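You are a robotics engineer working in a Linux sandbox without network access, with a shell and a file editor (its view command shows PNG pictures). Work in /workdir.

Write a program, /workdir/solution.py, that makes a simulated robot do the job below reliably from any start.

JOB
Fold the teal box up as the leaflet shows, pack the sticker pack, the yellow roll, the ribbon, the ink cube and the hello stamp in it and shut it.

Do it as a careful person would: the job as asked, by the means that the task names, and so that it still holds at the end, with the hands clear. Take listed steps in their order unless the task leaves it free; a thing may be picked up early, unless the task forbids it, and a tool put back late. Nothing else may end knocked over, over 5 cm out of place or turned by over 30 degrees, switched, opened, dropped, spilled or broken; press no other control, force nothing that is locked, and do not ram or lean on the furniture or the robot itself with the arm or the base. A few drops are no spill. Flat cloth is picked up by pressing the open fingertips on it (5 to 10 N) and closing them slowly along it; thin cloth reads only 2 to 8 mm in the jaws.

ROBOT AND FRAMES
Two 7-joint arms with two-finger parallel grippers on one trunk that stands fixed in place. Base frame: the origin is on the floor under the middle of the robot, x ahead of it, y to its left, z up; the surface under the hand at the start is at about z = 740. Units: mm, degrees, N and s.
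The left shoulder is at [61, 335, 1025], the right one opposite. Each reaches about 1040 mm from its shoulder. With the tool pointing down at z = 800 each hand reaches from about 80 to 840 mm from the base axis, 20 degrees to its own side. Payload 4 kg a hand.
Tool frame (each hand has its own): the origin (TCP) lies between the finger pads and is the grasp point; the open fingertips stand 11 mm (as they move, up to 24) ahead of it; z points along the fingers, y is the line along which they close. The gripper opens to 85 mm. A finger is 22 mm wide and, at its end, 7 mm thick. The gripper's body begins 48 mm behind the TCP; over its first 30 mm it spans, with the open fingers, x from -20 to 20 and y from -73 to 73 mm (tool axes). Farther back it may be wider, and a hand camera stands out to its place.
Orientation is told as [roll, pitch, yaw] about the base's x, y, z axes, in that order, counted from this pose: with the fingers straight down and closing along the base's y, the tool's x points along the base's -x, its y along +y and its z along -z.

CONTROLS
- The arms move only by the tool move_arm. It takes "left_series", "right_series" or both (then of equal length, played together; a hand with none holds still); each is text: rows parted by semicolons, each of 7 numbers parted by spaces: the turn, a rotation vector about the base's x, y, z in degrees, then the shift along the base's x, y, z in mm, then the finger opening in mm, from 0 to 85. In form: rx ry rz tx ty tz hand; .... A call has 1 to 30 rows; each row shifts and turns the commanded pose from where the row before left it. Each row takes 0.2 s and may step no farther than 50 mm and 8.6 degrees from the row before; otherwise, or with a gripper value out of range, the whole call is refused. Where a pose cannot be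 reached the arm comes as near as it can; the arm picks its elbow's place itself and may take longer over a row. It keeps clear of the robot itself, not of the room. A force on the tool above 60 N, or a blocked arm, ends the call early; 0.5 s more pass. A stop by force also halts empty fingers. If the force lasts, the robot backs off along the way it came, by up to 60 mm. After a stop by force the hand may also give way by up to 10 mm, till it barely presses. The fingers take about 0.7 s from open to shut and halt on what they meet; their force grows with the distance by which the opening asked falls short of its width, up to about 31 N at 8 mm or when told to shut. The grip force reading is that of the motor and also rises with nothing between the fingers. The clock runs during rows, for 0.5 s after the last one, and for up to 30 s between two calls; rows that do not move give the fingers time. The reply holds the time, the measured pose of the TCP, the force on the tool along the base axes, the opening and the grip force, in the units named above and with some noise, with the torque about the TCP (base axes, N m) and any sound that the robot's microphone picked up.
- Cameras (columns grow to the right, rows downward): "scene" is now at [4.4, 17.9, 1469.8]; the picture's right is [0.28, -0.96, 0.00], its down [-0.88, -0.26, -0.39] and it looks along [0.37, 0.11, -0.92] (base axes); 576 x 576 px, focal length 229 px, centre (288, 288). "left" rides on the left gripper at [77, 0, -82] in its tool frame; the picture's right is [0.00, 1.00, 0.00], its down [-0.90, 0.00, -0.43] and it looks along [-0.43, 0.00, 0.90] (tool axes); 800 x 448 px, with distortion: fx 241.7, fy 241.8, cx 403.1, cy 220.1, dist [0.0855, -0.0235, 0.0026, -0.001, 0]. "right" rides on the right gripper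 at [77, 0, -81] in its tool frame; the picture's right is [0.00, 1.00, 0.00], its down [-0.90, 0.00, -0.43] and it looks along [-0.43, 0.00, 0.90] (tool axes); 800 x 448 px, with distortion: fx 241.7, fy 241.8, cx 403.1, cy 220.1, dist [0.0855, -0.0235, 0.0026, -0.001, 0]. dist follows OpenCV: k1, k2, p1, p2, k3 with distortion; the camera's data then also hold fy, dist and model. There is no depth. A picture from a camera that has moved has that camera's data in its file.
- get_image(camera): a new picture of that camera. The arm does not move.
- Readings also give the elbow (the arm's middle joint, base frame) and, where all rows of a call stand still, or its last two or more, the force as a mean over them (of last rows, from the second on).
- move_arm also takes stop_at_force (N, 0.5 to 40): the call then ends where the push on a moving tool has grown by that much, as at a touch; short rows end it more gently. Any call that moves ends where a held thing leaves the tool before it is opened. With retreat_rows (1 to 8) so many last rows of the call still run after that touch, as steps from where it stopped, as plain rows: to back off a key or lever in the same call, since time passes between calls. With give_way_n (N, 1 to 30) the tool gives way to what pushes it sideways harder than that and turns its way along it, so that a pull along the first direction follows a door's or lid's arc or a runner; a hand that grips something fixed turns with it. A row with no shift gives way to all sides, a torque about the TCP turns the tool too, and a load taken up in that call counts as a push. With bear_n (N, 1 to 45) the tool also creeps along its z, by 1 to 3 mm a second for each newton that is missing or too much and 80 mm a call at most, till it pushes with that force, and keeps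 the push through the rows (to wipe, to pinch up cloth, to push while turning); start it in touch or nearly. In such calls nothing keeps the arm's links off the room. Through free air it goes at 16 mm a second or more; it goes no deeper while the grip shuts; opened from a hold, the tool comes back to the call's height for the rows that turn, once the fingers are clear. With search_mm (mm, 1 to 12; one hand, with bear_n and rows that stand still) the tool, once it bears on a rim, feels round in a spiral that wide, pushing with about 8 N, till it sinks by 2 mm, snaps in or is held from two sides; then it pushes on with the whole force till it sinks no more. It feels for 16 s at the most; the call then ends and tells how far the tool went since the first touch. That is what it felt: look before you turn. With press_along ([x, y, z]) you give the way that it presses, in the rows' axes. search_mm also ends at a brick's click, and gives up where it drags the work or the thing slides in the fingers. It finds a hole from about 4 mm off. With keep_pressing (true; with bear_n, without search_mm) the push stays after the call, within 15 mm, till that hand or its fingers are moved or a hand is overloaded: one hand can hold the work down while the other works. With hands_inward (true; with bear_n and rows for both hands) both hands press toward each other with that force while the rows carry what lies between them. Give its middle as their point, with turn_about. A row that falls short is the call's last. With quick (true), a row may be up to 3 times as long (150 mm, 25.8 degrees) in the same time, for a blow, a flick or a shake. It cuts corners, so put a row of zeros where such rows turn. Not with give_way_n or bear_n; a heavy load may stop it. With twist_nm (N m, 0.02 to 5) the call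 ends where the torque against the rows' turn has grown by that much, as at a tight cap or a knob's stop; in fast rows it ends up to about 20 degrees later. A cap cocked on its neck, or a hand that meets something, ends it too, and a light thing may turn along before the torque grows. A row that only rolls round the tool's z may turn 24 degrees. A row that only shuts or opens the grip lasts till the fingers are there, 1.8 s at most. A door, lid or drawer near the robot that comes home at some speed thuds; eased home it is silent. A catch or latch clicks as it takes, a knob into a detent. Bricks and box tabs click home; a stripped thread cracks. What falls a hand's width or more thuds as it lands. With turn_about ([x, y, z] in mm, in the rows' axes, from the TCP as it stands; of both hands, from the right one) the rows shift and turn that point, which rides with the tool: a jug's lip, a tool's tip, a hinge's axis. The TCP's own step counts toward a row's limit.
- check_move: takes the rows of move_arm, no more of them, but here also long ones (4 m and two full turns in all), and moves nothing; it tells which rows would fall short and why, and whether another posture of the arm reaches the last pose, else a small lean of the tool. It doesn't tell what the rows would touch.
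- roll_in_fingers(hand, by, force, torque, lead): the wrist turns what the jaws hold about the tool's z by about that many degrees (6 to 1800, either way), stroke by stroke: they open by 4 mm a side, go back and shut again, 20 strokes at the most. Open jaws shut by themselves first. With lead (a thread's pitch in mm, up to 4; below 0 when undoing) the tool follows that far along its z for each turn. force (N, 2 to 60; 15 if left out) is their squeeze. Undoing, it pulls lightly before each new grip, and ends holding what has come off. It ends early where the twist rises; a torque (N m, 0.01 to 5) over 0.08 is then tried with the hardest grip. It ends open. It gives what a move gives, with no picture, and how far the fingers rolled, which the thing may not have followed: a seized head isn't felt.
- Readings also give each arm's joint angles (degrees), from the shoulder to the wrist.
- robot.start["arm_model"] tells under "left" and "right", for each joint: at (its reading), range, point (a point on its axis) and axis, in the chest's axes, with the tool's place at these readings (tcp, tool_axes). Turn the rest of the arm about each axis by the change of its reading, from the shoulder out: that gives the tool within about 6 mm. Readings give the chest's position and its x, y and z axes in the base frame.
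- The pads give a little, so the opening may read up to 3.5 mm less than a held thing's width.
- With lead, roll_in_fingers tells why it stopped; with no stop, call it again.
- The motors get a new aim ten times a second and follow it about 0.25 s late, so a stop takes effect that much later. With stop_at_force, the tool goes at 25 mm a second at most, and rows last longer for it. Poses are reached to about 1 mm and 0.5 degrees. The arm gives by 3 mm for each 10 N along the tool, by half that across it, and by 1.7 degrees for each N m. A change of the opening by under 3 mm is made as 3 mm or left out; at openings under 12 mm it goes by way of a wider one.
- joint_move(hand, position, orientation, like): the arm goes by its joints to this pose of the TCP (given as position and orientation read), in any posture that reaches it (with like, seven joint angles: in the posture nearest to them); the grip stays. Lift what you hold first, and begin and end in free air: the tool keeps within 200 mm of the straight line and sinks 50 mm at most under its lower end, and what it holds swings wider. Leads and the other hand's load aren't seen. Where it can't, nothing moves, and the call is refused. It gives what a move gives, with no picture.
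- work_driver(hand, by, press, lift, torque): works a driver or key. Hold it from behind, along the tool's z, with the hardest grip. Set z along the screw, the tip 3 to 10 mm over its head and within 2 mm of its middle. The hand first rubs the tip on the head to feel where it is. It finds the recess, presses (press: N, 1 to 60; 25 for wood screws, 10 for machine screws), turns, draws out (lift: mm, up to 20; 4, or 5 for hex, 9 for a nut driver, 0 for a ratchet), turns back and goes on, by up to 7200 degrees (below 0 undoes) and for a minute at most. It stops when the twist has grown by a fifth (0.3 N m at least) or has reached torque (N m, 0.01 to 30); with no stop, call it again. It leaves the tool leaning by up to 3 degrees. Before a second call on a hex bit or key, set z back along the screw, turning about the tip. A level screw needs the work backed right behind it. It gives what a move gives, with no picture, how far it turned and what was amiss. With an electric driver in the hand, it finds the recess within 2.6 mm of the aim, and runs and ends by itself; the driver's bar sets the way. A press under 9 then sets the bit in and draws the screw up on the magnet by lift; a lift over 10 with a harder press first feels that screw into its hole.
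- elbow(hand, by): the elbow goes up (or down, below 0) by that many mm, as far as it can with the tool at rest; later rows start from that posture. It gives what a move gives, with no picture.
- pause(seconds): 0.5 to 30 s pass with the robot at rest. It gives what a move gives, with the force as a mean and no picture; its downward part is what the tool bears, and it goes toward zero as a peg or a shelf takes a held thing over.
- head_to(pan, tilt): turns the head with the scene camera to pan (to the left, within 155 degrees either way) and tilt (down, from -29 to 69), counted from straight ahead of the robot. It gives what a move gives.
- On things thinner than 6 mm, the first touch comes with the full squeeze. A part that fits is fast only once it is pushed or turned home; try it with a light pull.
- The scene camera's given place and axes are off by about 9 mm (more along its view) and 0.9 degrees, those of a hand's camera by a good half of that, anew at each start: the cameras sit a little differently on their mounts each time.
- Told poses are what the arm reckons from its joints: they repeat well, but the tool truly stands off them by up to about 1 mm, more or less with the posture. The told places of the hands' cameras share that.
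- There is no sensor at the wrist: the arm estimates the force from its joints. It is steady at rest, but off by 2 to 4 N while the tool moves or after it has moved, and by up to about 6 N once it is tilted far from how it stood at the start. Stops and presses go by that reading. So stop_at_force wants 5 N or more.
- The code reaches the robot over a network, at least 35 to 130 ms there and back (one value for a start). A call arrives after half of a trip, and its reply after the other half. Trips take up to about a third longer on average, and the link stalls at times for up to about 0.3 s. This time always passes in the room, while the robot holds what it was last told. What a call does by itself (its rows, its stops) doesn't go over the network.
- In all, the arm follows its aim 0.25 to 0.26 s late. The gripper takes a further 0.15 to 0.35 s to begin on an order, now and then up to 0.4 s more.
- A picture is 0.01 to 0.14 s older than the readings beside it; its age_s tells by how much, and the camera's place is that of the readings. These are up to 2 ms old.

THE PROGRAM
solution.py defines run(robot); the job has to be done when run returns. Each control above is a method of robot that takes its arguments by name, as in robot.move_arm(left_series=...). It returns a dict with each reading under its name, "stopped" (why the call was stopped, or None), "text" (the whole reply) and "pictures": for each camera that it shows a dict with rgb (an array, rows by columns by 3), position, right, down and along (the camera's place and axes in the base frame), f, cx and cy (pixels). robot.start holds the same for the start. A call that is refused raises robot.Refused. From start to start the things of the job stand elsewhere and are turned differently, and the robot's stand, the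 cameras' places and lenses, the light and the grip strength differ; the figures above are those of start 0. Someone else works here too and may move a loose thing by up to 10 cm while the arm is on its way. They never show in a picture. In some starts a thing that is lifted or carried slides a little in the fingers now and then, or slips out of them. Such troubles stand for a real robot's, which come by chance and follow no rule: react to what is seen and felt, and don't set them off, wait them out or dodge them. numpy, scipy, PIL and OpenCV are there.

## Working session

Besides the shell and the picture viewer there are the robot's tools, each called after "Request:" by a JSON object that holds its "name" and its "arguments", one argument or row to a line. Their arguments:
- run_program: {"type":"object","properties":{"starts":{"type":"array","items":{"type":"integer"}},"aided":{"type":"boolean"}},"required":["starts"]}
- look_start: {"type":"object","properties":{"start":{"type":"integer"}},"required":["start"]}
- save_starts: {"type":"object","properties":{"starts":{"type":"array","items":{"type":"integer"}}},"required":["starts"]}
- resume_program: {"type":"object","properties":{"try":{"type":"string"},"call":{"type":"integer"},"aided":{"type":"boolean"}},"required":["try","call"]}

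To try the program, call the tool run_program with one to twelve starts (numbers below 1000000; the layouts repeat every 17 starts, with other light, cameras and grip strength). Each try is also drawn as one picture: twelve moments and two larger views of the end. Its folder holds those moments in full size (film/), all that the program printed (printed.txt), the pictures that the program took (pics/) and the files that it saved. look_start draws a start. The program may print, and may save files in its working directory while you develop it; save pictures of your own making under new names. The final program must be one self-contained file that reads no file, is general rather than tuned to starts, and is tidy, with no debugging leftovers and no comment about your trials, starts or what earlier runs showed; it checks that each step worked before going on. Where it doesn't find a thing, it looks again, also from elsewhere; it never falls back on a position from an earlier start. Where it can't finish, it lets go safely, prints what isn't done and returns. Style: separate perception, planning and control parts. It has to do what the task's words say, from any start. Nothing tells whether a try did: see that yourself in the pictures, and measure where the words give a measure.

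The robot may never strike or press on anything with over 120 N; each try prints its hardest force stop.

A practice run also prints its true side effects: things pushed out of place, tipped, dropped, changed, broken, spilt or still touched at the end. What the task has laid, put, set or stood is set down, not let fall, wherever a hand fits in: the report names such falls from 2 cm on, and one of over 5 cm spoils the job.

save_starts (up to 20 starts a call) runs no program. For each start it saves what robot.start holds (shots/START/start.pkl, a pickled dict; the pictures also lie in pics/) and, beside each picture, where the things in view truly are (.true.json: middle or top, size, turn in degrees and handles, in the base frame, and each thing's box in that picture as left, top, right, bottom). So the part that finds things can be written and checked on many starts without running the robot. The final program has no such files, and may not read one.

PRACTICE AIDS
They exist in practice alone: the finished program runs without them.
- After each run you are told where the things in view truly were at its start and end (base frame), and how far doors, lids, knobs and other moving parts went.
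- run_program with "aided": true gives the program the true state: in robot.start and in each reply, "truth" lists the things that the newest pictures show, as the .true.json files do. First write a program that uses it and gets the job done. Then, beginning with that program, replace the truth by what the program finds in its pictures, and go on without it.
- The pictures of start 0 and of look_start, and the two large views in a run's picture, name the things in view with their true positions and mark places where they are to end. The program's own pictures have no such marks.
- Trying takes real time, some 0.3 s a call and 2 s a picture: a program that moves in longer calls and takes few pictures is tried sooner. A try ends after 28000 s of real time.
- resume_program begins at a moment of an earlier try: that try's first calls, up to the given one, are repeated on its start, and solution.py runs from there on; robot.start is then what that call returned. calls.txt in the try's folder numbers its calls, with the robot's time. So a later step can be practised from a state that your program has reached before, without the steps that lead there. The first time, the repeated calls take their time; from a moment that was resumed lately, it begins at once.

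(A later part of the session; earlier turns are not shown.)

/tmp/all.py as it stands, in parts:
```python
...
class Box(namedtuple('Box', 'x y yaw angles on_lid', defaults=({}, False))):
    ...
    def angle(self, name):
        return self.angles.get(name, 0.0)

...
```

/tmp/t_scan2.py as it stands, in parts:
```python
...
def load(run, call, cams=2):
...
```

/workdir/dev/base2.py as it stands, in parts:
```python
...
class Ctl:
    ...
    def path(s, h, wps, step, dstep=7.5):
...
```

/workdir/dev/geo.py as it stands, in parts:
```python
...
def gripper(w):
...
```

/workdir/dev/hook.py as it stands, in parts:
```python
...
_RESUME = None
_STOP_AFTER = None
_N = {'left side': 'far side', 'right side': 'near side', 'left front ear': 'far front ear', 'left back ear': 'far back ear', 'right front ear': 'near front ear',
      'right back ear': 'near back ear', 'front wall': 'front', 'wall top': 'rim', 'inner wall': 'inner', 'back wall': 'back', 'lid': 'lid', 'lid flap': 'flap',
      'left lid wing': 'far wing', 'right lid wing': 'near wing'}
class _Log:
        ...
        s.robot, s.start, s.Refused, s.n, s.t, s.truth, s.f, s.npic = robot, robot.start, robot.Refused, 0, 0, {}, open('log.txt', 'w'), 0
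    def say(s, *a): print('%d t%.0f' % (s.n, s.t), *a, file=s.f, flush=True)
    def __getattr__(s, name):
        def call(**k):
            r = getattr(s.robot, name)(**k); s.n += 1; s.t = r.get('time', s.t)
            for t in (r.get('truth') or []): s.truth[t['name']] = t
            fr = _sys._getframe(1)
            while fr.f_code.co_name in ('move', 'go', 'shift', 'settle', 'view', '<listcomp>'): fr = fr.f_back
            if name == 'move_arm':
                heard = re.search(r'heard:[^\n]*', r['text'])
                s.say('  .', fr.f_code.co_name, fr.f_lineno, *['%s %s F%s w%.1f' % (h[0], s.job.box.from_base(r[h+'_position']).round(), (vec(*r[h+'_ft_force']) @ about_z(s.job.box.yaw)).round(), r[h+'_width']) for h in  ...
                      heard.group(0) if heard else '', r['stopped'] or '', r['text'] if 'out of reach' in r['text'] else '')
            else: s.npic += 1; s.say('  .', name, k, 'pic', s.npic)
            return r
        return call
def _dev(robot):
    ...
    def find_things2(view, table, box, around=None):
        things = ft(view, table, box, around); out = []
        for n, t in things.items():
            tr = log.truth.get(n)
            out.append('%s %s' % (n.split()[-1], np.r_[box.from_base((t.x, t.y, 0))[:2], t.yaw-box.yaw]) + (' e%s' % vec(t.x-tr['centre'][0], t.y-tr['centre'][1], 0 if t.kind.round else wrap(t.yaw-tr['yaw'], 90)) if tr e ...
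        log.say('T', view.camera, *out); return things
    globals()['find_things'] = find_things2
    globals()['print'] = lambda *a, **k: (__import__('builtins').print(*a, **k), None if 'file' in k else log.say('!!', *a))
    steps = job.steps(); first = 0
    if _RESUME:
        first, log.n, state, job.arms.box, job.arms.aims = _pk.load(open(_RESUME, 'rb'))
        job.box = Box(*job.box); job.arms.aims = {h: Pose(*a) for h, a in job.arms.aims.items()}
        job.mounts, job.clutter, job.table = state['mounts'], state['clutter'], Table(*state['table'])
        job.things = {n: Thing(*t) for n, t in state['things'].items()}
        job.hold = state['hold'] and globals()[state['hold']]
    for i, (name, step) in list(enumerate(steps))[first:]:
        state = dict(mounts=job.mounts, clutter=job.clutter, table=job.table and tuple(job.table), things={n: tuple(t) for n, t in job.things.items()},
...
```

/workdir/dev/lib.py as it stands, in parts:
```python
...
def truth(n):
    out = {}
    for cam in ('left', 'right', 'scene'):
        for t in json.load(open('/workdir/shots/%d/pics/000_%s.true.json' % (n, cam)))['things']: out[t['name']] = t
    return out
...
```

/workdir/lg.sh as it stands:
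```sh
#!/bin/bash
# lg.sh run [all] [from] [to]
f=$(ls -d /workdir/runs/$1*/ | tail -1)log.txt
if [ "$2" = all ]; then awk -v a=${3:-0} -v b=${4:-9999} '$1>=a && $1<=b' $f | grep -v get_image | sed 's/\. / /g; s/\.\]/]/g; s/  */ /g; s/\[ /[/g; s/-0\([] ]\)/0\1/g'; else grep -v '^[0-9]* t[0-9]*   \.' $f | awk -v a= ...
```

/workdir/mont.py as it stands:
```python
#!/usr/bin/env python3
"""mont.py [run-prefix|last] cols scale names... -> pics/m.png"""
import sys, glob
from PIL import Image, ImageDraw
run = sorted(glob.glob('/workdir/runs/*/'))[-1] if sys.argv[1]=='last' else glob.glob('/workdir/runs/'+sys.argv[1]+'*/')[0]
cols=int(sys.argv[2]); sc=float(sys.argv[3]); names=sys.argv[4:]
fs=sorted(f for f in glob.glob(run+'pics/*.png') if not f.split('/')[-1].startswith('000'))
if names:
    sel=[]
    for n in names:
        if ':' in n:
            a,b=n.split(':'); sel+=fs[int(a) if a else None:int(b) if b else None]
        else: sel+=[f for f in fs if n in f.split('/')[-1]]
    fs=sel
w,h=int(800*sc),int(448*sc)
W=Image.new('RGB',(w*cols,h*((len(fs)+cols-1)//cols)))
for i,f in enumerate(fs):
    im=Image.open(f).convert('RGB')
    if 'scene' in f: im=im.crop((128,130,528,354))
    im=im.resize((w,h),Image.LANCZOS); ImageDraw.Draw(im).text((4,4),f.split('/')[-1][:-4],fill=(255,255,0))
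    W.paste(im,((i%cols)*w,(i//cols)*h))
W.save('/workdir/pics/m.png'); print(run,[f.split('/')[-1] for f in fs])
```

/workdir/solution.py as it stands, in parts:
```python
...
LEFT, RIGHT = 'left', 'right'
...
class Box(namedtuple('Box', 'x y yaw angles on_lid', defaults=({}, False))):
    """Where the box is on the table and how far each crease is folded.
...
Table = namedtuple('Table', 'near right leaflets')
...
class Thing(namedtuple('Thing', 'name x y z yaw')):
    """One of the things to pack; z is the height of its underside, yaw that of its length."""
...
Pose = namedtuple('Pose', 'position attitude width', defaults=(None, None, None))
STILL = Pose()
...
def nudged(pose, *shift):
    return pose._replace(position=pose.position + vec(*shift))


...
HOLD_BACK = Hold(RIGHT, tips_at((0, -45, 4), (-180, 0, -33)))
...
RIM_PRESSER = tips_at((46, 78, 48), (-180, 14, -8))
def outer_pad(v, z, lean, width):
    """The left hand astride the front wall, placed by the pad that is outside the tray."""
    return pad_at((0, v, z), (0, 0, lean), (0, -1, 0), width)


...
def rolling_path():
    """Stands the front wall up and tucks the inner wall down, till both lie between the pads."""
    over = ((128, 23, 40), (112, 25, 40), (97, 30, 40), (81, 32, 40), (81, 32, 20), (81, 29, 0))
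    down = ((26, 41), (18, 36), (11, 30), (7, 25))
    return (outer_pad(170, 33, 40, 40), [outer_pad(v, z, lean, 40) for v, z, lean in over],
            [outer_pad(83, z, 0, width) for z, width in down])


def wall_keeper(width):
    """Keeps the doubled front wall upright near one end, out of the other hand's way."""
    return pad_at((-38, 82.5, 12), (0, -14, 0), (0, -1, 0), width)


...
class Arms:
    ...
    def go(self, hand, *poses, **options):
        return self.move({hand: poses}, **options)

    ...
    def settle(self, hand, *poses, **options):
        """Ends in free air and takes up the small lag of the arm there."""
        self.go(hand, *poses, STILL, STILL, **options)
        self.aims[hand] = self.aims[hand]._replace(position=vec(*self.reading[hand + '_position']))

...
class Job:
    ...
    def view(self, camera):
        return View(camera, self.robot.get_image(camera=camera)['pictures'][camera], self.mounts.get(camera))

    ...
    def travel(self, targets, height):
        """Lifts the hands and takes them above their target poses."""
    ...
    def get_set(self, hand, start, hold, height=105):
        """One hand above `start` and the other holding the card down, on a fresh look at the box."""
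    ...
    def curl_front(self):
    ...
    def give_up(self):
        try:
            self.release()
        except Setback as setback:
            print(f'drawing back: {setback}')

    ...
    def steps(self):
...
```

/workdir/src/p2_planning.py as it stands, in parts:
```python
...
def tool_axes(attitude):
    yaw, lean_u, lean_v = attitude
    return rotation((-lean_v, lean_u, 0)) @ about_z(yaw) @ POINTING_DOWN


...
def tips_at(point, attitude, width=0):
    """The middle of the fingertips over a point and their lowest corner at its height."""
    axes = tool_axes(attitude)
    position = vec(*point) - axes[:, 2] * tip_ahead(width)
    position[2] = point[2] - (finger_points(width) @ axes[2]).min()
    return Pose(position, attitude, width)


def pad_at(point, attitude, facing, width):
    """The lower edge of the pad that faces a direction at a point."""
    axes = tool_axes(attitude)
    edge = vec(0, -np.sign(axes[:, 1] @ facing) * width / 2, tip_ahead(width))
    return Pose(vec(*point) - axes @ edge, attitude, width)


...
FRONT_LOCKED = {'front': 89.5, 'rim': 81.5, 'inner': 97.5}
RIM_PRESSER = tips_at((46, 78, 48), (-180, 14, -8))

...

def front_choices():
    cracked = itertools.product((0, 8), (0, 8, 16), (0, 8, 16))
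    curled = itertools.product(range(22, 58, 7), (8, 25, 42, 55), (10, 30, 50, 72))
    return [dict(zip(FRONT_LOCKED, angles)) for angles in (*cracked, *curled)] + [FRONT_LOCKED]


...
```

```bash
cd /workdir && for r in 030 031 032 033; do echo == $r; cut -c1-220 runs/${r}_start14/printed.txt | tail -22; done; ls runs/033_start14/pics runs/038_start14/pics runs/044_start0/pics
```

```text
== 030
 #0 t=190.3 r p [  1.6 -61.9  25. ] F [-1.6 -1.8  3.5] w 0.0 lag [0. 0. 0.]
 #0 t=190.3 l p [ 0.5 70.3 55. ] F [1.5 0.8 1.2] w 25.2 lag [0. 0. 0.]
  ! 1 stopped in row 3 (left hand): the held thing left the tool; the commanded pose is now the measured one []
after stop #1 t=191.6 l p [ 0.6 71.7 53.7] F [0.3 0.2 0.4] w 22.0 lag [0. 0. 0.]
after stop #1 t=191.6 r p [  1.4 -61.8  25.3] F [-1.  -0.6  0.7] w 0.0 lag [0. 0. 0.]
w22 #2 t=193.0 l p [ 1.1 71.5 50.6] F [-0.9  3.7 10.4] w 22.0 lag [-1.1  0.5 -6.4]
LOOK #3 36s  box=411,-232,741/179/0 front=90.6 inner=47.0 Fbe=73.2 Ffe=90.0 Fside=90.5 Nbe=75.4 Nfe=90.4 top=98.6
w17 #4 t=195.2 l p [ 1.2 73.2 48.7] F [-0.1  1.6  7.7] w 18.8 lag [-1.2  1.3 -4.3]
LOOK #5 41s  box=411,-232,741/179/0 front=90.3 inner=57.4 Fbe=73.2 Ffe=89.8 Fside=90.5 Nbe=75.4 Nfe=89.8 top=98.0
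w12 #6 t=197.2 l p [ 0.9 75.1 49. ] F [-0.8  0.4  7.2] w 17.6 lag [-0.9  1.9 -4.5]
LOOK #7 46s  box=411,-232,741/179/0 front=88.6 inner=61.6 Fbe=73.2 Ffe=89.5 Fside=90.5 Nbe=75.4 Nfe=89.5 top=96.8
w7 #8 t=198.8 l p [ 1.  76.  49.2] F [ 0.6 -2.5  5.7] w 17.6 lag [-1.   3.5 -4.7]
LOOK #9 50s  box=410,-231,741/179/0 front=88.6 inner=62.1 Fbe=73.2 Ffe=89.5 Fside=90.4 Nbe=75.4 Nfe=89.5 top=96.4
LOOK #12 57s  box=410,-226,741/179/0 front=51.8 inner=33.8 Fbe=73.2 Ffe=83.9 Fside=85.7 Nbe=75.3 Nfe=89.0 top=57.2
== 031
down26 #3 t=182.0 l p [ 0.9 63.  52.7] F [-1.9  3.8  8.3] w 42.8 lag [-0.9 -0.5 -4.2]
LOOK #4 18s  box=411,-232,741/179/0 front=90.7 inner=18.4 Fbe=73.2 Ffe=93.3 Fside=90.6 Nbe=75.4 Nfe=93.5 top=98.0
  ! 5 stopped in row 4 (left hand): the held thing left the tool; the commanded pose is now the measured one []
after stop #5 t=184.4 l p [ 0.6 64.6 41.8] F [0.3 0.7 1.2] w 36.4 lag [0. 0. 0.]
after stop #5 t=184.4 r p [  1.3 -62.   25. ] F [-1.2 -0.5  2.8] w 0.0 lag [0. 0. 0.]
down18 #6 t=185.2 l p [ 0.6 64.6 41.8] F [-0.1  1.1  2.7] w 36.4 lag [-0.6  0.4 -0.7]
LOOK #7 26s  box=411,-232,741/179/0 front=89.8 inner=38.4 Fbe=73.2 Ffe=89.6 Fside=90.0 Nbe=75.4 Nfe=91.4 top=96.3
down12 #8 t=186.8 l p [ 0.4 68.6 39.4] F [-2.4  4.   8.3] w 28.0 lag [-0.4 -0.6 -3.7]
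LOOK #9 31s  box=411,-232,741/179/0 front=90.1 inner=49.9 Fbe=73.2 Ffe=89.7 Fside=90.0 Nbe=75.4 Nfe=91.2 top=97.8
w24 #10 t=188.3 l p [ 0.5 70.9 37.2] F [-0.   1.1  4.7] w 23.6 lag [-0.5  0.1 -2.1]
4.9
LOOK #11 36s  box=411,-232,741/179/0 front=90.0 inner=58.6 Fbe=73.2 Ffe=89.6 Fside=90.0 Nbe=75.4 Nfe=90.3 top=97.4
w18 #12 t=190.4 l p [ 0.6 72.3 37.5] F [ 0.6 -2.6  2.8] w 22.0 lag [-0.6  1.7 -2.1]
16.7
LOOK #13 42s  box=411,-232,741/179/0 front=88.6 inner=63.1 Fbe=73.2 Ffe=89.5 Fside=89.9 Nbe=75.4 Nfe=89.5 top=95.7
w12 #14 t=191.9 l p [ 0.9 74.2 37.9] F [ 0.3 -2.6  4. ] w 19.6 lag [-0.9  2.8 -2.4]
25.2
LOOK #15 47s  box=411,-232,741/179/0 front=88.5 inner=76.0 Fbe=73.2 Ffe=89.5 Fside=89.5 Nbe=75.4 Nfe=89.5 top=87.0
w6 #16 t=193.4 l p [ 0.6 76.7 38.2] F [ 1.9 -3.9  4.6] w 15.6 lag [-0.6  3.3 -2.8]
27.4
LOOK #17 53s  box=411,-231,741/179/0 front=88.8 inner=94.1 Fbe=73.2 Ffe=89.5 Fside=89.3 Nbe=75.4 Nfe=89.5 top=75.6
LOOK #20 61s  box=411,-231,741/179/0 front=51.1 inner=52.0 Fbe=73.2 Ffe=83.8 Fside=85.8 Nbe=75.4 Nfe=88.7 top=56.1
== 032
  ! 1 stopped in row 4 (left hand): the held thing left the tool; the commanded pose is now the measured one []
after stop #1 t=188.6 l p [ 1.2 70.2 35. ] F [0.1 0.9 2.2] w 24.8 lag [0. 0. 0.]
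after stop #1 t=188.6 r p [  1.5 -62.1  25.3] F [-1.  -0.8  0.6] w 0.0 lag [0. 0. 0.]
low #2 t=189.4 l p [ 0.9 70.3 34.8] F [1.1 1.4 4.8] w 24.8 lag [-0.9  0.2 -2.7]
LOOK #3 38s  box=411,-232,741/179/0 front=90.2 inner=57.9 Fbe=73.2 Ffe=89.7 Fside=90.0 Nbe=75.4 Nfe=89.9 top=97.8
w18 #4 t=191.6 l p [ 0.2 72.4 35.1] F [0.7 0.8 3.2] w 22.0 lag [-0.2  1.6 -1.7]
17.0
LOOK #5 46s  box=411,-232,741/179/0 front=88.6 inner=66.9 Fbe=73.2 Ffe=89.5 Fside=89.9 Nbe=75.4 Nfe=89.5 top=93.0
w14 #6 t=193.7 l p [-0.1 74.1 35.6] F [ 0.9 -0.2  4.6] w 19.6 lag [ 0.1  1.9 -2.1]
24.6
LOOK #7 54s  box=410,-232,741/179/0 front=88.5 inner=79.2 Fbe=73.2 Ffe=89.5 Fside=89.7 Nbe=75.4 Nfe=89.5 top=84.9
w10 #8 t=195.9 l p [-0.3 77.8 36.6] F [-0.6  1.7  6.1] w 13.6 lag [ 0.3  0.2 -3.1]
15.6
LOOK #9 62s  box=410,-231,741/179/0 front=89.3 inner=101.9 Fbe=73.2 Ffe=89.5 Fside=88.2 Nbe=75.4 Nfe=89.5 top=71.4
w0 #10 t=198.2 l p [-0.5 80.5 36.3] F [ 0.  -2.6  6. ] w 9.2 lag [ 0.5  2.5 -3.1]
28.2
LOOK #11 70s  box=410,-230,741/179/0 front=89.9 inner=108.5 Fbe=73.2 Ffe=89.6 Fside=88.3 Nbe=75.3 Nfe=89.6 top=71.7
w0 #12 t=200.4 l p [-0.5 80.5 36.2] F [ 0.7 -3.1  4.6] w 9.2 lag [ 0.5  2.5 -3. ]
29.3
LOOK #13 78s  box=410,-230,741/179/0 front=89.9 inner=108.0 Fbe=73.2 Ffe=89.6 Fside=88.4 Nbe=75.3 Nfe=89.6 top=72.2
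LOOK #15 87s  box=410,-229,741/179/0 front=89.5 inner=102.9 Fbe=73.2 Ffe=89.6 Fside=88.5 Nbe=75.3 Nfe=89.6 top=75.9
== 033
  ! 2  ['heard: click, click']
z46 #2 t=206.6 l p [-0.1 75.3 72.9] F [-0.   1.4  4.1] w 0.0 lag [ 0.1  0.7 -2.7]

LOOK #3 52s  box=410,-229,741/179/0 front=89.4 inner=98.3 Fbe=73.2 Ffe=89.6 Fside=88.7 Nbe=75.3 Nside=88.7 top=80.7
z42 #4 t=207.9 l p [-0.2 75.  72.7] F [-1.3  3.  10.9] w 0.0 lag [ 0.2  1.  -6.5]

LOOK #5 57s  box=410,-230,741/179/0 front=89.9 inner=98.2 Fbe=73.2 Ffe=90.0 Fside=88.7 Nbe=75.3 Nside=88.7 top=80.8
z38 #6 t=209.3 l p [-0.1 74.4 72.5] F [-2.7  3.5 14.7] w 0.0 lag [  0.1   1.6 -10.3]

LOOK #7 62s  box=410,-230,741/179/0 front=90.6 inner=98.0 Fbe=73.2 Ffe=90.9 Fside=88.8 Nbe=75.3 Nside=88.8 top=81.0
z34 #8 t=210.7 l p [ 0.  74.2 72.1] F [-4.4  5.1 21.3] w 0.0 lag [ -0.    1.8 -13.9]
ints allow a turn about the tool's z of: [260.0, -230.0]
chest position: [-0.6, 0.3, 1024.7]
chest axes: [[1.0, 0.0, 0.0004], [0.0, 1.0, -0.0002], [-0.0004, 0.0002, 1.0]]
head pan, tilt: [-11.4, 59.0]
LOOK #9 67s  box=410,-230,741/179/0 front=90.6 inner=94.1 Fbe=73.2 Ffe=90.8 Fside=89.0 Nbe=75.3 Nside=89.0 top=84.9
LOOK #12 74s  box=410,-230,741/179/0 front=89.4 inner=93.4 Fbe=73.2 Ffe=89.6 Fside=89.0 Nbe=75.3 Nside=89.0 top=85.7
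runs/033_start14/pics:
143_right.json
143_right.png
146_right.json
146_right.png
148_right.json
148_right.png
151_right.json
151_right.png
153_right.json
153_right.png
155_right.json
155_right.png
156_left.json
156_left.png

runs/038_start14/pics:
109_right.json
109_right.png
113_right.json
113_right.png
115_right.json
115_right.png
122_right.json
122_right.png
126_right.json
126_right.png
132_right.json
132_right.png
143_right.json
143_right.png
147_right.json
147_right.png
150_right.json
150_right.png
152_right.json
152_right.png
160_right.json
160_right.png
167_right.json
167_right.png
173_right.json
173_right.png
175_right.json
175_right.png

runs/044_start0/pics:
139_right.json
139_right.png
153_left.json
153_left.png
154_right.json
154_right.png
179_left.json
179_left.png
180_right.json
180_right.png
184_left.json
184_left.png
185_right.json
185_right.png
189_scene.json
189_scene.png
191_left.json
191_left.png
192_right.json
192_right.png
197_scene.json
197_scene.png
199_left.json
199_left.png
200_right.json
200_right.png
205_scene.json
205_scene.png
207_left.json
207_left.png
208_right.json
208_right.png
213_scene.json
213_scene.png
215_left.json
215_left.png
216_right.json
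216_right.png
221_scene.json
221_scene.png
223_left.json
223_left.png
224_right.json
224_right.png
```

```bash
cd /workdir && python3 - <<'EOF'
p='dev/hook.py'; s=open(p).read()
a=s.index("    steps = job.steps(); first = 0")
s=s[:a]+'''    steps = job.steps(); log.step = 0
    def angles(*names): return ' '.join('%s=%.1f' % (n, log.truth.get('teal box '+k, {}).get('now', -99)) for k, n in _N.items() if n in names)
    job.log, job.angles = log, angles
    if _RESUME:
        log.n, log.step, state = _pk.load(open(_RESUME, 'rb'))
        job.box = Box(*state['box']); job.arms.aims = {h: Pose(*a) for h, a in state['aims'].items()}
        job.mounts, job.clutter, job.table = state['mounts'], state['clutter'], Table(*state['table'])
        job.things = {n: Thing(*t) for n, t in state['things'].items()}
        job.hold = state['hold'] and globals()[state['hold']]
    try:
        if 'experiment' in globals():
            if not experiment(job, job.arms): return
        for i, (name, step) in list(enumerate(steps))[log.step:]:
            log.step = i; log.dump(); log.say('=====', i, name)
            try: step()
            except (Failure, Setback) as p:
                print('Stopped at', name, p); job.give_up(); return
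            if i == _STOP_AFTER: break
        print('done t=%.0f' % log.t)
    finally:
        log.dump(); _pk.dump(log.states, open('states.pkl', 'wb'))
run = _dev
'''
s=s.replace('''    def say(s, *a):''','''        s.states = {}
    def dump(s):
        job = s.job
        s.states[s.n] = (s.n, s.step, dict(mounts=job.mounts, clutter=job.clutter, table=job.table and tuple(job.table), things={n: tuple(t) for n, t in job.things.items()},
                         hold=next((k for k, v in globals().items() if k.startswith('HOLD_') and v is job.hold), None), box=tuple(job.box), aims={h: tuple(a) for h, a in job.arms.aims.items()}))
    def say(s, *a):''')
s=s.replace('''            else: s.npic += 1; s.say('  .', name, k, 'pic', s.npic)
''','''            else: s.npic += name == 'get_image'; s.say('  .', name, k, 'pic', s.npic)
            s.dump()
''')
s=s.replace("heard.group(0) if heard else '',","s.job.angles(*_WATCH), heard.group(0) if heard else '',")
s=s.replace("_STOP_AFTER = None\n","_STOP_AFTER = None\n_WATCH = ()\n")
open(p,'w').write(s)
EOF
cat > mk.sh <<'EOF'
#!/bin/bash
# mk.sh [run|-] [call | sN (start of step N)] [stop-after|-] [experiment file]
cd /workdir; cat src/p*.py dev/hook.py $4 > solution.py
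if [ -n "$1" ] && [ "$1" != - ]; then
python3 - "$1" "$2" <<'PY'
import sys, glob, pickle, os
d = sorted(glob.glob('/workdir/runs/%s*/' % sys.argv[1]))[-1]; k = sys.argv[2]
if os.path.exists(d+'states.pkl'):
    S = pickle.load(open(d+'states.pkl', 'rb'))
    st = next(s for n, s in sorted(S.items()) if s[1] == int(k[1:])) if k[0] == 's' else S[int(k)]
else:
    i, n, state, box, aims = pickle.load(open(d+'state%s.pkl' % k[1:], 'rb')); st = (n, i, dict(state, box=box, aims=aims))
pickle.dump(st, open('/workdir/dev/resume.pkl', 'wb')); print(d, 'call', st[0], 'step', st[1])
PY
sed -i "s#^_RESUME = None#_RESUME = '/workdir/dev/resume.pkl'#" solution.py; fi
if [ -n "$3" ] && [ "$3" != - ]; then sed -i "s#^_STOP_AFTER = None#_STOP_AFTER = $3#" solution.py; fi
python3 -c "import solution"
EOF
cat > dev/x1.py <<'EOF'
_WATCH = ('front', 'rim', 'inner')
def experiment(job, arms):
    job.curl_front()
    start, over, down = rolling_path()
    job.get_set(LEFT, start, HOLD_BACK, 125)
    arms.settle(LEFT, start, step=20)
    arms.go(LEFT, *over, STILL, STILL, step=6)
    job.view(RIGHT)
    for pose in down:
        arms.go(LEFT, pose, STILL, STILL, step=5)
    job.view(RIGHT)
    for width in (17, 10):
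        arms.go(LEFT, outer_pad(83, 9, 0, width), *[STILL] * 4, step=4)
    arms.go(LEFT, *[Pose(width=0)] * 5)
    arms.go(LEFT, *[Pose(width=15)] * 3, wall_keeper(15), wall_keeper(10), *[Pose(width=0)] * 5, step=6)
    job.travel({RIGHT: RIM_PRESSER}, 105)
    arms.settle(RIGHT, nudged(RIM_PRESSER, 0, 0, 8), step=20)
    job.view(RIGHT); job.view(LEFT)
    arms.go(RIGHT, nudged(RIM_PRESSER, 0, 0, -6), STILL, STILL, step=3)
    arms.go(RIGHT, nudged(RIM_PRESSER, 0, 0, -12), STILL, STILL, step=3)
    arms.go(LEFT, *[Pose(width=15)] * 4)
    arms.go(RIGHT, nudged(RIM_PRESSER, 0, 0, -4), STILL, STILL, step=2)
    arms.go(RIGHT, nudged(RIM_PRESSER, 0, 0, -12), STILL, STILL, step=2)
    job.view(RIGHT); job.view(LEFT)
EOF
./mk.sh 043_start0 s3 - dev/x1.py
```

```text
/workdir/runs/043_start0/ call 111 step 3
```

Request:
{"name": "resume_program", "arguments": {
  "try": "043_start0",
  "call": 111,
  "aided": true
}}

```text
start 0: the program ran to its end; ended at 289 s after 39 calls; force stops 0; side effects: order front is still touched; order roll is still touched; order inner is still touched; picture: runs/045_start0/film.png
truly, at the start (base frame, mm): teal box middle [409.0, -109.0, 741.0], turned 165.0 degrees; sticker pack middle [490.0, 136.0, 748.0], turned -57.0 degrees; teal box inside top [408.0, -110.0, 743.0], turned 165.0 degrees; yellow roll middle [479.0, 245.0, 751.0], turned 138.0 degrees; ribbon middle [314.0, 105.0, 749.0], turned -25.0 degrees; ink cube middle [368.0, 170.0, 749.0], turned 170.0 degrees; hello stamp middle [319.0, 334.0, 750.0], turned 14.0 degrees; black thumb nut middle [500.0, 500.0, 867.0], turned -90.0 degrees; white drive gear middle [500.0, 500.0, 853.0], turned -90.0 degrees; ball bearing middle [500.0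, 500.0, 829.0], turned -90.0 degrees; brass sleeve middle [500.0, 500.0, 815.0], turned -90.0 degrees; green guide wheel middle [500.0, 500.0, 801.0], turned -90.0 degrees; worn roller middle [500.0, 500.0, 782.0], turned -90.0 degrees; new roller middle [450.0, 380.0, 754.0], turned -90.0 degrees; teal box leaflet middle [699.0, -93.0, 873.0], turned -94.0 degrees; teal box left side middle [514.0, -137.0, 741.0], turned to 0.0 degrees (shut 90.0, open 0.0)
truly, at the end (base frame, mm): teal box middle [376.0, -242.0, 747.0], turned 178.0 degrees; sticker pack middle [490.0, 136.0, 748.0], turned -57.0 degrees; teal box inside top [376.0, -244.0, 748.0], turned 178.0 degrees; yellow roll middle [479.0, 245.0, 751.0], turned 138.0 degrees; ribbon middle [314.0, 105.0, 749.0], turned -25.0 degrees; ink cube middle [368.0, 170.0, 749.0], turned 170.0 degrees; hello stamp middle [319.0, 334.0, 750.0], turned 14.0 degrees; teal box inner wall middle [380.0, -169.0, 772.0], turned to 101.2 degrees (shut 90.0, open 0.0); teal box front wall middle [380.0, -160.0, 769.0], turned to 89.1 degrees (shut 90.0, open 0.0); teal box wall top middle [381.0, -163.0, 793.0], turned to 70.6 degrees (shut 90.0, open 0.0); teal box right front ear middle [321.0, -162.0, 773.0], turned to 89.5 degrees (shut 90.0, open 0.0); teal box left side middle [465.0, -244.0, 764.0], turned to 88.1 degrees (shut 90.0, open 0.0); teal box right side middle [291.0, -239.0, 774.0], turned to 88.1 degrees (shut 90.0, open 0.0); teal box left back ear middle [437.0, -322.0, 767.0], turned to 89.9 degrees (shut 90.0, open 0.0); teal box right back ear middle [314.0, -319.0, 774.0], turned to 87.4 degrees (shut 90.0, open 0.0); teal box back wall middle [373.0, -346.0, 747.0], turned to 0.7 degrees (shut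 90.0, open 0.0)
truly, parts that move: teal box left side turns from 90 (shut) to 0 (open) degrees: 0 at the start, 0 to 88.1 on the way, 88.1 at the end; teal box back wall turns from 90 (shut) to 0 (open) degrees: 0.3 at the start, -1.1 to 1.1 on the way, 0.7 at the end; teal box left back ear turns from 90 (shut) to 0 (open) degrees: 89.8 at the start, 89.8 to 89.9 on the way, 89.9 at the end; teal box right back ear turns from 90 (shut) to 0 (open) degrees: 87.5 at the start, 87.4 to 87.5 on the way, 87.4 at the end; teal box right front ear turns from 90 (shut) to 0 (open) degrees: 85 at the start, 85 to 127 on the way, 89.5 at the end; teal box right side turns from 90 (shut) to 0 (open) degrees: 77.6 at the start, 77.6 to 88.8 on the way, 88.1 at the end; teal box front wall turns from 90 (shut) to 0 (open) degrees: 0.2 at the start, -0.2 to 90.8 on the way, 89.1 at the end; teal box wall top turns from 90 (shut) to 0 (open) degrees: -0 at the start, -0 to 70.6 on the way, 70.6 at the end
```

```bash
cd /workdir && ./lg.sh 045 all 124 170
```

```text
124 t236 M 0.84 0.77 all 0.84 [413.6 -243.5 -1 ] err [-1.4 -0.5 0 ] fs 85/85 ns 86/84 ffe 82/89 fbe 94/90 nfe 83/85 nbe 91/88 front 37/41 rim 27/2 inner 30/52
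125 t246 travel 1385 l [0 169 125] F[-1 0 0] w40.3 r [1 -58 24] F[0 0 34] w0.0 front=41.3 rim=1.4 inner=52.0 
126 t248 experiment 1887 l [0 170 63] F[0 0 1] w40.3 r [1 -58 24] F[0 0 34] w0.0 front=41.3 rim=1.4 inner=52.0 
127 t253 experiment 1888 l [0 63 54] F[0 6 6] w41.7 r [1 -58 24] F[0 0 34] w0.0 front=90.8 rim=8.5 inner=107.4 
129 t254 experiment 1891 l [0 63 52] F[-1 4 4] w42.0 r [1 -58 24] F[0 0 34] w0.0 front=90.6 rim=7.6 inner=107.5 
130 t256 experiment 1891 l [-1 65 45] F[1 2 4] w39.5 r [1 -58 24] F[0 0 34] w0.0 front=89.0 rim=3.3 inner=117.1 
131 t258 experiment 1891 l [-1 66 37] F[1 -4 2] w36.1 r [1 -58 24] F[0 0 34] w0.0 front=89.9 rim=6.8 inner=122.7 
132 t259 experiment 1891 l [-1 67 36] F[0 -6 4] w34.7 r [1 -58 24] F[0 0 34] w0.0 front=90.0 rim=8.0 inner=124.5 
134 t261 experiment 1894 l [-1 68 34] F[3 -13 0] w33.3 r [1 -57 24] F[-1 1 34] w0.0 front=90.1 rim=9.7 inner=126.6 
135 t263 experiment 1894 l [-2 72 31] F[3 -13 -1] w30.8 r [0 -55 23] F[0 4 34] w0.0 front=90.2 rim=13.3 inner=128.3 
136 t265 experiment 1895 l [-3 73 30] F[2 -10 -2] w29.1 r [0 -54 23] F[0 5 34] w0.0 front=90.2 rim=14.9 inner=129.7 
137 t271 experiment 1896 l [-36 83 31] F[11 1 -4] w12.0 r [-8 -53 24] F[-11 4 37] w0.0 front=90.6 rim=57.3 inner=121.6 
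138 t273 let_go 1365 l [-43 78 36] F[3 -1 -1] w10.1 r [-3 -57 36] F[-2 2 -1] w0.0 front=90.6 rim=59.0 inner=120.3 
139 t274 travel 1384 l [-44 77 36] F[-1 1 1] w9.2 r [-1 -58 105] F[1 3 -1] w0.0 front=90.6 rim=59.2 inner=120.2 
140 t277 travel 1385 l [-44 77 37] F[0 0 0] w9.2 r [52 75 105] F[1 4 0] w0.0 front=90.6 rim=59.4 inner=120.0 
141 t278 experiment 1898 l [-44 78 37] F[0 0 0] w9.2 r [52 75 83] F[-1 3 1] w0.0 front=90.6 rim=59.4 inner=120.0 
144 t280 experiment 1900 l [-44 78 36] F[-3 0 -1] w9.2 r [54 75 74] F[0 2 9] w0.0 front=90.6 rim=59.6 inner=119.8 
145 t282 experiment 1901 l [-44 78 36] F[0 -2 -1] w9.2 r [55 75 74] F[0 1 21] w0.0 front=90.5 rim=60.1 inner=119.4 
146 t285 experiment 1902 l [-44 77 37] F[0 0 1] w15.7 r [54 76 73] F[-2 2 19] w0.0 front=89.2 rim=70.4 inner=101.7 
147 t286 experiment 1903 l [-45 77 36] F[-1 0 -1] w15.7 r [53 76 74] F[1 4 5] w0.0 front=89.2 rim=66.8 inner=104.5 
148 t288 experiment 1904 l [-44 77 37] F[0 1 0] w15.7 r [54 76 73] F[-1 2 19] w0.0 front=89.1 rim=70.5 inner=101.4 
```

```bash
cd /workdir && python3 - <<'EOF'
p='src/p2_planning.py'; s=open(p).read()
a=s.index("RIM_PRESSER = "); b=s.index("def front_choices")
s=s[:a]+'''RIM_PRESSER = tips_at((44, 76.5, 48), (-180, 24, -5))


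def outer_pad(v, z, lean, width, u=0):
    """The left hand astride the front wall, placed by the pad that is outside the tray."""
    return pad_at((u, v, z), (0, 0, lean), (0, -1, 0), width)


def curling_path():
    """Pushes the free edge of the front wall up and over, so that its creases give."""
    up = ((181, 2.5), (168, 2.5), (165, 12), (159, 24), (148, 39), (135, 51))
    over = ((118, 56), (102, 57), (86, 55), (72, 51), (62, 46), (58, 41))
    back = ((69, 56), (86, 62), (102, 65), (119, 64), (140, 60), (146, 62))
    return [[outer_pad(v, z, 12, 60) for v, z in part] for part in (up, over, back)]


def rolling_path():
    """Stands the front wall up and tucks the inner wall down, till both lie between the pads."""
    start = ((170, 33, 40, 40),)
    over = ((128, 23, 40, 40), (112, 25, 40, 40), (97, 30, 40, 40), (81, 32, 40, 40), (81, 33, 20, 37), (82, 33, 0, 35))
    down = ((83, 26, 0, 30), (83, 20, 0, 24), (83, 14, 0, 20), (83, 8, 0, 16), (83, 8, 0, 9))
    return [[outer_pad(*pose, u=-42) for pose in part] for part in (start, over, down)]


'''+s[b:]
open(p,'w').write(s)
EOF
cat > dev/x1.py <<'EOF'
_WATCH = ('front', 'rim', 'inner')
def experiment(job, arms):
    if job.box.angle('front') < 10: job.curl_front()
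    (start,), over, down = rolling_path()
    job.get_set(LEFT, start, HOLD_BACK, 125)
    arms.settle(LEFT, start, step=20)
    job.view(LEFT)
    arms.go(LEFT, *over, STILL, STILL, step=6)
    job.view(RIGHT)
    for pose in down:
        arms.go(LEFT, pose, STILL, STILL, STILL, step=5)
    arms.go(LEFT, *[Pose(width=0)] * 5)
    job.travel({RIGHT: RIM_PRESSER}, 105)
    arms.settle(RIGHT, nudged(RIM_PRESSER, 0, 0, 8), step=20)
    job.view(RIGHT); job.view(LEFT)
    arms.go(RIGHT, nudged(RIM_PRESSER, 0, 0, -6), STILL, STILL, step=3)
    arms.go(RIGHT, nudged(RIM_PRESSER, 0, 0, -13), STILL, STILL, step=3)
    arms.go(LEFT, *[Pose(width=13)] * 4)
    arms.go(LEFT, *[Pose(width=10)] * 8)
    arms.go(RIGHT, nudged(RIM_PRESSER, 0, 0, -19), STILL, STILL, step=2)
    arms.go(LEFT, *[Pose(width=13)] * 4)
    arms.go(LEFT, *[Pose(width=9.4)] * 8)
    job.view(RIGHT); job.view(LEFT)
EOF
cat > /tmp/t_c.py <<'EOF'
import sys; sys.path.insert(0,'/workdir/dev')
exec(open('/workdir/dev/lib.py').read())
import geo
from scipy.spatial import cKDTree
def cl(p,w): return geo.gripper(w) @ tool_axes(p.attitude).T+p.position
L=rolling_path()[2][-1]
for z in (-5,10,40): print(cKDTree(cl(L,10)).query(cl(nudged(RIM_PRESSER,0,0,z),0))[0].min())
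for p in sum(rolling_path(),[]): print(cKDTree(cl(p,p.width)).query(cl(HOLD_BACK.pose,0))[0].min().round(), cl(p,p.width)[:,2].min().round(), end='; ')
EOF
python3 /tmp/t_c.py; ./mk.sh 045 124 - dev/x1.py
```

```text
25.04356443119332
31.235055481934484
26.159171232280226
178.0 29.0; 135.0 19.0; 121.0 21.0; 108.0 26.0; 92.0 28.0; 74.0 31.0; 41.0 33.0; 45.0 26.0; 49.0 20.0; 52.0 14.0; 55.0 8.0; 60.0 8.0; /workdir/runs/045_start0/ call 124 step 3
```

Request:
{"name": "resume_program", "arguments": {
  "try": "045_start0",
  "call": 124,
  "aided": true
}}

```text
start 0: the program ran to its end; ended at 362 s after 53 calls; force stops 0; side effects: order front is still touched; order roll is still touched; order inner is still touched; picture: runs/046_start0/film.png
truly, at the start (base frame, mm): teal box middle [409.0, -109.0, 741.0], turned 165.0 degrees; sticker pack middle [490.0, 136.0, 748.0], turned -57.0 degrees; teal box inside top [408.0, -110.0, 743.0], turned 165.0 degrees; yellow roll middle [479.0, 245.0, 751.0], turned 138.0 degrees; ribbon middle [314.0, 105.0, 749.0], turned -25.0 degrees; ink cube middle [368.0, 170.0, 749.0], turned 170.0 degrees; hello stamp middle [319.0, 334.0, 750.0], turned 14.0 degrees; black thumb nut middle [500.0, 500.0, 867.0], turned -90.0 degrees; white drive gear middle [500.0, 500.0, 853.0], turned -90.0 degrees; ball bearing middle [500.0, 500.0, 829.0], turned -90.0 degrees; brass sleeve middle [500.0, 500.0, 815.0], turned -90.0 degrees; green guide wheel middle [500.0, 500.0, 801.0], turned -90.0 degrees; worn roller middle [500.0, 500.0, 782.0], turned -90.0 degrees; new roller middle [450.0, 380.0, 754.0], turned -90.0 degrees; teal box leaflet middle [699.0, -93.0, 873.0], turned -94.0 degrees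; teal box left side middle [514.0, -137.0, 741.0], turned to 0.0 degrees (shut 90.0, open 0.0)
truly, at the end (base frame, mm): teal box middle [415.0, -242.0, 742.0], turned 179.0 degrees; sticker pack middle [490.0, 136.0, 748.0], turned -57.0 degrees; teal box inside top [415.0, -244.0, 744.0], turned 179.0 degrees; yellow roll middle [479.0, 245.0, 751.0], turned 138.0 degrees; ribbon middle [314.0, 105.0, 749.0], turned -25.0 degrees; ink cube middle [368.0, 170.0, 749.0], turned 170.0 degrees; hello stamp middle [319.0, 334.0, 750.0], turned 14.0 degrees; teal box right front ear middle [358.0, -162.0, 765.0], turned to 89.6 degrees (shut 90.0, open 0.0); teal box wall top middle [417.0, -163.0, 788.0], turned to 70.3 degrees (shut 90.0, open 0.0); teal box inner wall middle [417.0, -168.0, 767.0], turned to 105.6 degrees (shut 90.0, open 0.0); teal box front wall middle [417.0, -160.0, 764.0], turned to 89.5 degrees (shut 90.0, open 0.0); teal box left front ear middle [476.0, -165.0, 765.0], turned to 89.6 degrees (shut 90.0, open 0.0); teal box right side middle [328.0, -240.0, 765.0], turned to 88.3 degrees (shut 90.0, open 0.0); teal box left side middle [502.0, -244.0, 765.0], turned to 88.3 degrees (shut 90.0, open 0.0); teal box right back ear middle [352.0, -320.0, 766.0], turned to 87.4 degrees (shut 90.0, open 0.0); teal box left back ear middle [475.0, -322.0, 766.0], turned to 89.7 degrees (shut 90.0, open 0.0)
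truly, parts that move: teal box left side turns from 90 (shut) to 0 (open) degrees: 0 at the start, 0 to 90.6 on the way, 88.3 at the end; teal box back wall turns from 90 (shut) to 0 (open) degrees: 0.3 at the start, -0.1 to 0.4 on the way, -0.1 at the end; teal box left back ear turns from 90 (shut) to 0 (open) degrees: 89.8 at the start, 89.7 to 89.8 on the way, 89.7 at the end; teal box right back ear turns from 90 (shut) to 0 (open) degrees: 87.5 at the start, 87.4 to 87.5 on the way, 87.4 at the end; teal box right front ear turns from 90 (shut) to 0 (open) degrees: 85 at the start, 85 to 127 on the way, 89.6 at the end; teal box right side turns from 90 (shut) to 0 (open) degrees: 77.6 at the start, 77.6 to 92.1 on the way, 88.3 at the end; teal box front wall turns from 90 (shut) to 0 (open) degrees: 0.2 at the start, -0.2 to 90.6 on the way, 89.5 at the end; teal box wall top turns from 90 (shut) to 0 (open) degrees: -0 at the start, -0.5 to 70.3 on the way, 70.3 at the end
```

```bash
cd /workdir && ./lg.sh 046 all 124 170
```

```text
125 t237 travel 1380 l [0 154 125] F[0 0 -1] w60.5 r [0 -59 24] F[-1 0 34] w0.0 front=41.3 rim=1.5 inner=52.0 
126 t238 crack 1455 l [0 154 51] F[-1 3 2] w60.8 r [0 -59 24] F[0 0 33] w0.0 front=3.1 rim=8.9 inner=108.9 
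127 t239 crack 1456 l [0 155 35] F[-2 1 3] w60.8 r [0 -59 24] F[0 0 34] w0.0 front=-0.1 rim=7.5 inner=125.6 
128 t241 crack 1458 l [1 146 22] F[-1 6 7] w63.3 r [0 -59 24] F[0 0 34] w0.0 front=0.6 rim=6.1 inner=139.0 
129 t243 crack 1459 l [1 136 22] F[-1 7 9] w64.7 r [0 -58 24] F[-3 -12 35] w0.0 front=9.2 rim=6.8 inner=138.6 
130 t244 crack 1463 l [1 129 22] F[-1 8 8] w65.2 r [0 -58 24] F[-3 -12 35] w0.0 front=14.2 rim=6.9 inner=139.9 
131 t248 crack 1465 l [0 118 41] F[-1 1 2] w62.7 r [0 -57 24] F[-2 -11 35] w0.0 front=25.2 rim=5.7 inner=134.7 
132 t251 crack 1466 l [0 149 37] F[0 1 0] w60.8 r [0 -57 24] F[2 0 34] w0.0 front=0.0 rim=5.8 inner=135.7 
133 t255 act 1534 l [0 109 74] F[0 1 0] w60.5 r [0 -57 24] F[2 1 34] w0.0 front=22.8 rim=1.2 inner=83.2 
134 t260 act 1535 l [0 32 70] F[-1 1 8] w61.6 r [0 -57 24] F[2 1 34] w0.0 front=65.7 rim=5.0 inner=115.9 
135 t263 act 1536 l [0 120 124] F[0 0 -2] w60.8 r [0 -57 24] F[1 1 34] w0.0 front=17.2 rim=-0.5 inner=69.9 
137 t263 M 0.72 0.59 all 0.70 [414.1 -241.9 -1.1] err [-0.9 0.1 -0.1] fs 85/85 ns 85/84 ffe 83/102 fbe 91/90 nfe 84/85 nbe 91/88 front 20/17 rim 24/0 inner 72/70
138 t274 travel 1380 l [0 154 124] F[0 0 0] w60.5 r [1 -58 24] F[1 1 34] w0.0 front=17.2 rim=-0.5 inner=69.9 
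139 t276 act 1532 l [-1 154 32] F[1 0 0] w60.5 r [1 -58 24] F[1 1 34] w0.0 front=17.2 rim=-0.5 inner=69.9 
140 t280 act 1534 l [1 109 77] F[-1 0 0] w60.8 r [1 -58 24] F[1 1 34] w0.0 front=16.9 rim=-0.5 inner=69.9 
141 t285 act 1535 l [1 32 70] F[-2 3 7] w61.3 r [1 -58 24] F[2 1 34] w0.0 front=63.4 rim=4.9 inner=116.1 
142 t289 act 1536 l [1 121 126] F[0 0 -1] w60.8 r [1 -58 24] F[1 1 34] w0.0 front=26.5 rim=0.9 inner=83.3 
144 t289 M 0.83 0.79 all 0.84 [414.1 -241.5 -1.1] err [-0.9 0.5 -0.1] fs 85/85 ns 85/84 ffe 83/85 fbe 91/90 nfe 84/103 nbe 90/87 front 20/26 rim 55/1 inner 33/83
145 t298 travel 1380 l [1 154 126] F[-1 -1 -1] w60.5 r [1 -59 24] F[1 1 34] w0.0 front=26.5 rim=0.9 inner=83.3 
146 t300 act 1532 l [1 155 35] F[0 3 1] w60.5 r [1 -59 24] F[1 1 34] w0.0 front=0.2 rim=4.5 inner=129.3 
147 t304 act 1534 l [0 110 76] F[0 1 1] w60.5 r [1 -59 24] F[1 1 34] w0.0 front=24.5 rim=1.2 inner=83.3 
148 t309 act 1535 l [0 33 71] F[-1 5 9] w61.9 r [1 -59 24] F[1 1 34] w0.0 front=61.5 rim=4.8 inner=116.3 
149 t313 act 1536 l [1 121 125] F[-1 -1 -1] w60.8 r [1 -59 24] F[1 1 34] w0.0 front=22.7 rim=0.9 inner=82.6 
151 t313 M 0.82 0.55 all 0.77 [413.7 -242.2 -1.1] err [-0.3 -0.2 -0.1] fs 85/85 ns 85/84 ffe 82/85 fbe 91/90 nfe 83/104 nbe 91/87 front 24/23 rim 8/1 inner 72/83
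152 t324 travel 1380 l [-42 169 125] F[0 0 -1] w40.3 r [0 -58 24] F[0 1 34] w0.0 front=22.7 rim=0.9 inner=82.6 
153 t326 experiment 1882 l [-42 170 63] F[0 -1 1] w40.3 r [0 -58 24] F[0 1 34] w0.0 front=22.7 rim=0.9 inner=82.6 
155 t331 experiment 1884 l [-41 65 57] F[0 3 -1] w35.6 r [0 -58 24] F[0 1 34] w0.0 front=90.6 rim=4.2 inner=115.5 
157 t333 experiment 1887 l [-42 68 55] F[-1 4 5] w31.1 r [0 -59 24] F[0 1 34] w0.0 front=90.6 rim=6.5 inner=120.3 
158 t334 experiment 1887 l [-42 70 53] F[-1 5 12] w27.7 r [0 -59 24] F[0 1 33] w0.0 front=90.2 rim=10.9 inner=122.8 
159 t336 experiment 1887 l [-41 71 49] F[-3 4 16] w24.4 r [0 -59 24] F[0 1 34] w0.0 front=90.4 rim=16.8 inner=126.1 
160 t338 experiment 1887 l [-42 74 45] F[-3 4 17] w19.3 r [0 -59 24] F[0 1 34] w0.0 front=90.5 rim=31.0 inner=125.3 
161 t340 experiment 1887 l [-41 77 40] F[1 2 9] w12.3 r [0 -59 24] F[0 1 34] w0.0 front=90.6 rim=49.8 inner=122.9 
162 t342 experiment 1888 l [-41 79 39] F[0 3 9] w9.2 r [0 -59 24] F[0 1 34] w0.0 front=90.6 rim=57.7 inner=121.5 
163 t343 let_go 1360 l [-41 78 39] F[0 3 8] w9.2 r [-1 -59 36] F[1 3 -3] w0.0 front=90.6 rim=58.2 inner=121.1 
164 t344 travel 1379 l [-41 78 39] F[0 3 9] w9.2 r [-2 -58 105] F[1 2 -3] w0.0 front=90.6 rim=58.4 inner=120.9 
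165 t347 travel 1380 l [-41 78 39] F[0 2 9] w9.2 r [54 74 105] F[0 1 1] w0.0 front=90.6 rim=58.6 inner=120.7 
166 t348 experiment 1890 l [-41 78 39] F[0 2 8] w9.2 r [53 74 84] F[1 2 1] w0.0 front=90.6 rim=58.7 inner=120.6 
169 t350 experiment 1892 l [-41 78 39] F[0 2 8] w9.2 r [54 75 77] F[-3 0 17] w0.0 front=90.6 rim=59.2 inner=120.2 
170 t352 experiment 1893 l [-41 78 39] F[1 2 8] w9.2 r [54 75 76] F[-6 -1 32] w0.0 front=90.6 rim=59.8 inner=119.6 
```

```bash
cd /workdir && ./lg.sh 046 all 171 190; ./mont.py 046 2 1 -4:
```

```text
171 t354 experiment 1894 l [-41 77 39] F[-2 -2 0] w13.2 r [54 75 76] F[-5 -1 30] w0.0 front=89.5 rim=70.3 inner=105.1 
172 t356 experiment 1895 l [-41 78 39] F[-1 -1 0] w12.0 r [54 75 76] F[-5 0 29] w0.0 front=89.5 rim=70.2 inner=105.2 
173 t358 experiment 1896 l [-41 78 39] F[0 -1 0] w12.0 r [54 75 75] F[-7 -2 41] w0.0 front=89.5 rim=70.3 inner=105.2 
174 t359 experiment 1897 l [-41 78 39] F[1 0 -2] w12.0 r [55 75 75] F[-7 -2 41] w0.0 front=89.5 rim=70.3 inner=105.2 
175 t362 experiment 1898 l [-40 78 39] F[2 0 -1] w11.5 r [55 75 75] F[-7 -1 41] w0.0 front=89.5 rim=70.3 inner=105.6 
/workdir/runs/046_start0/ ['205_right.png', '206_left.png', '215_right.png', '216_left.png']
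```

View /workdir/pics/m.png

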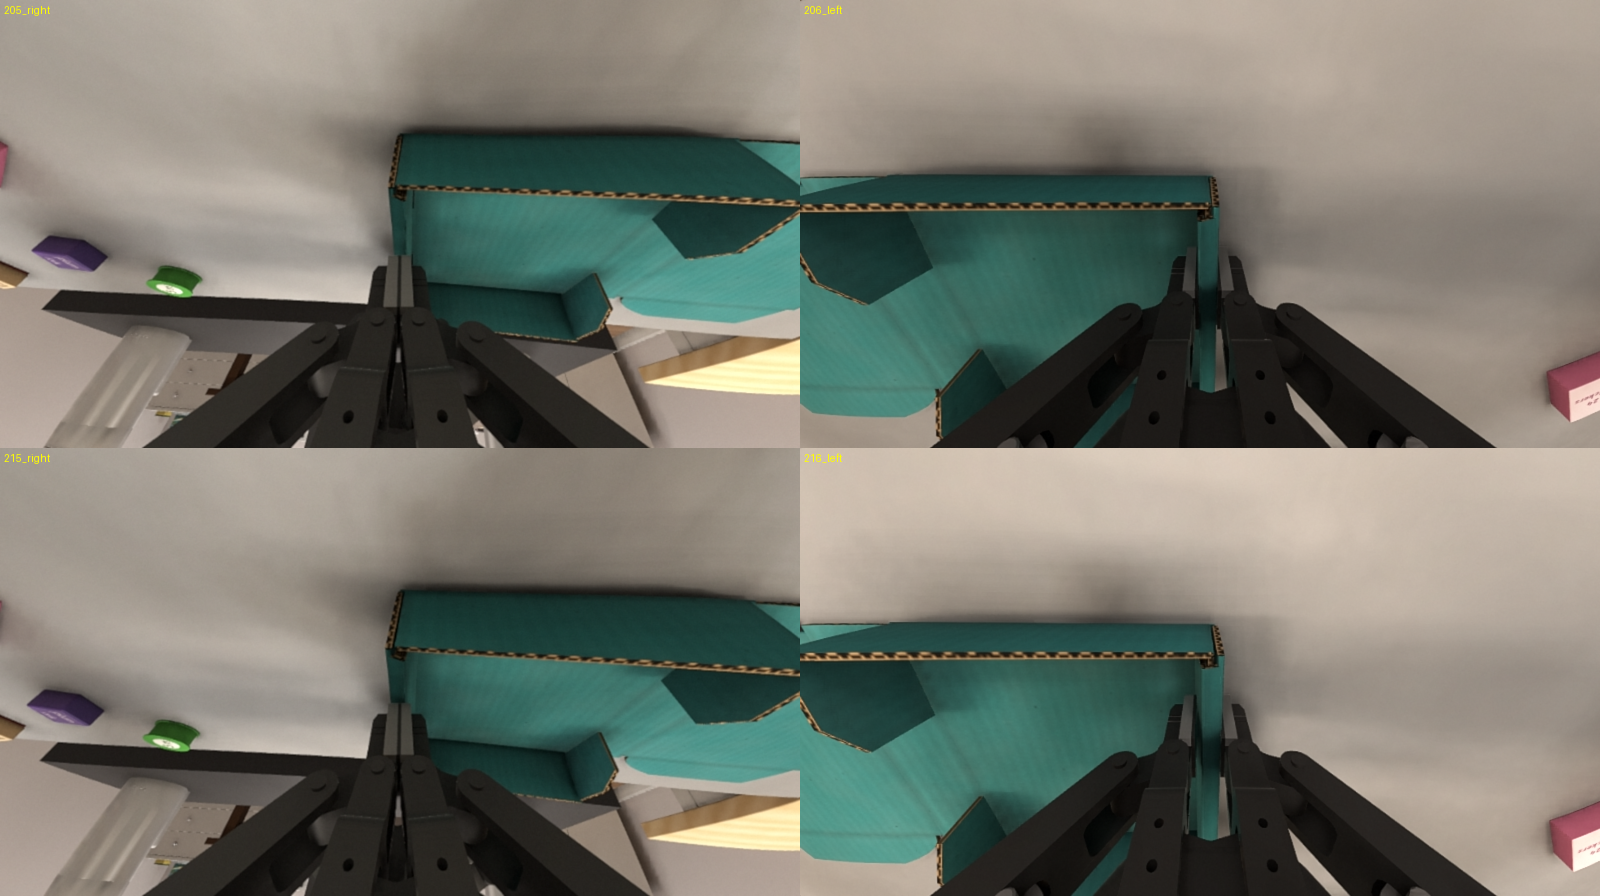

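```bash
cd /workdir && cat > dev/x2.py <<'EOF'
_WATCH = ('front', 'rim', 'inner')
def experiment(job, arms):
    job.view(RIGHT)
    for k in range(3):
        arms.go(LEFT, *[Pose(width=14)] * 4)
        arms.go(LEFT, *[Pose(width=0)] * 5)
    arms.go(LEFT, *[Pose(width=14)] * 4)
EOF
./mk.sh 046 169 - dev/x2.py
```

```text
/workdir/runs/046_start0/ call 169 step 3
```

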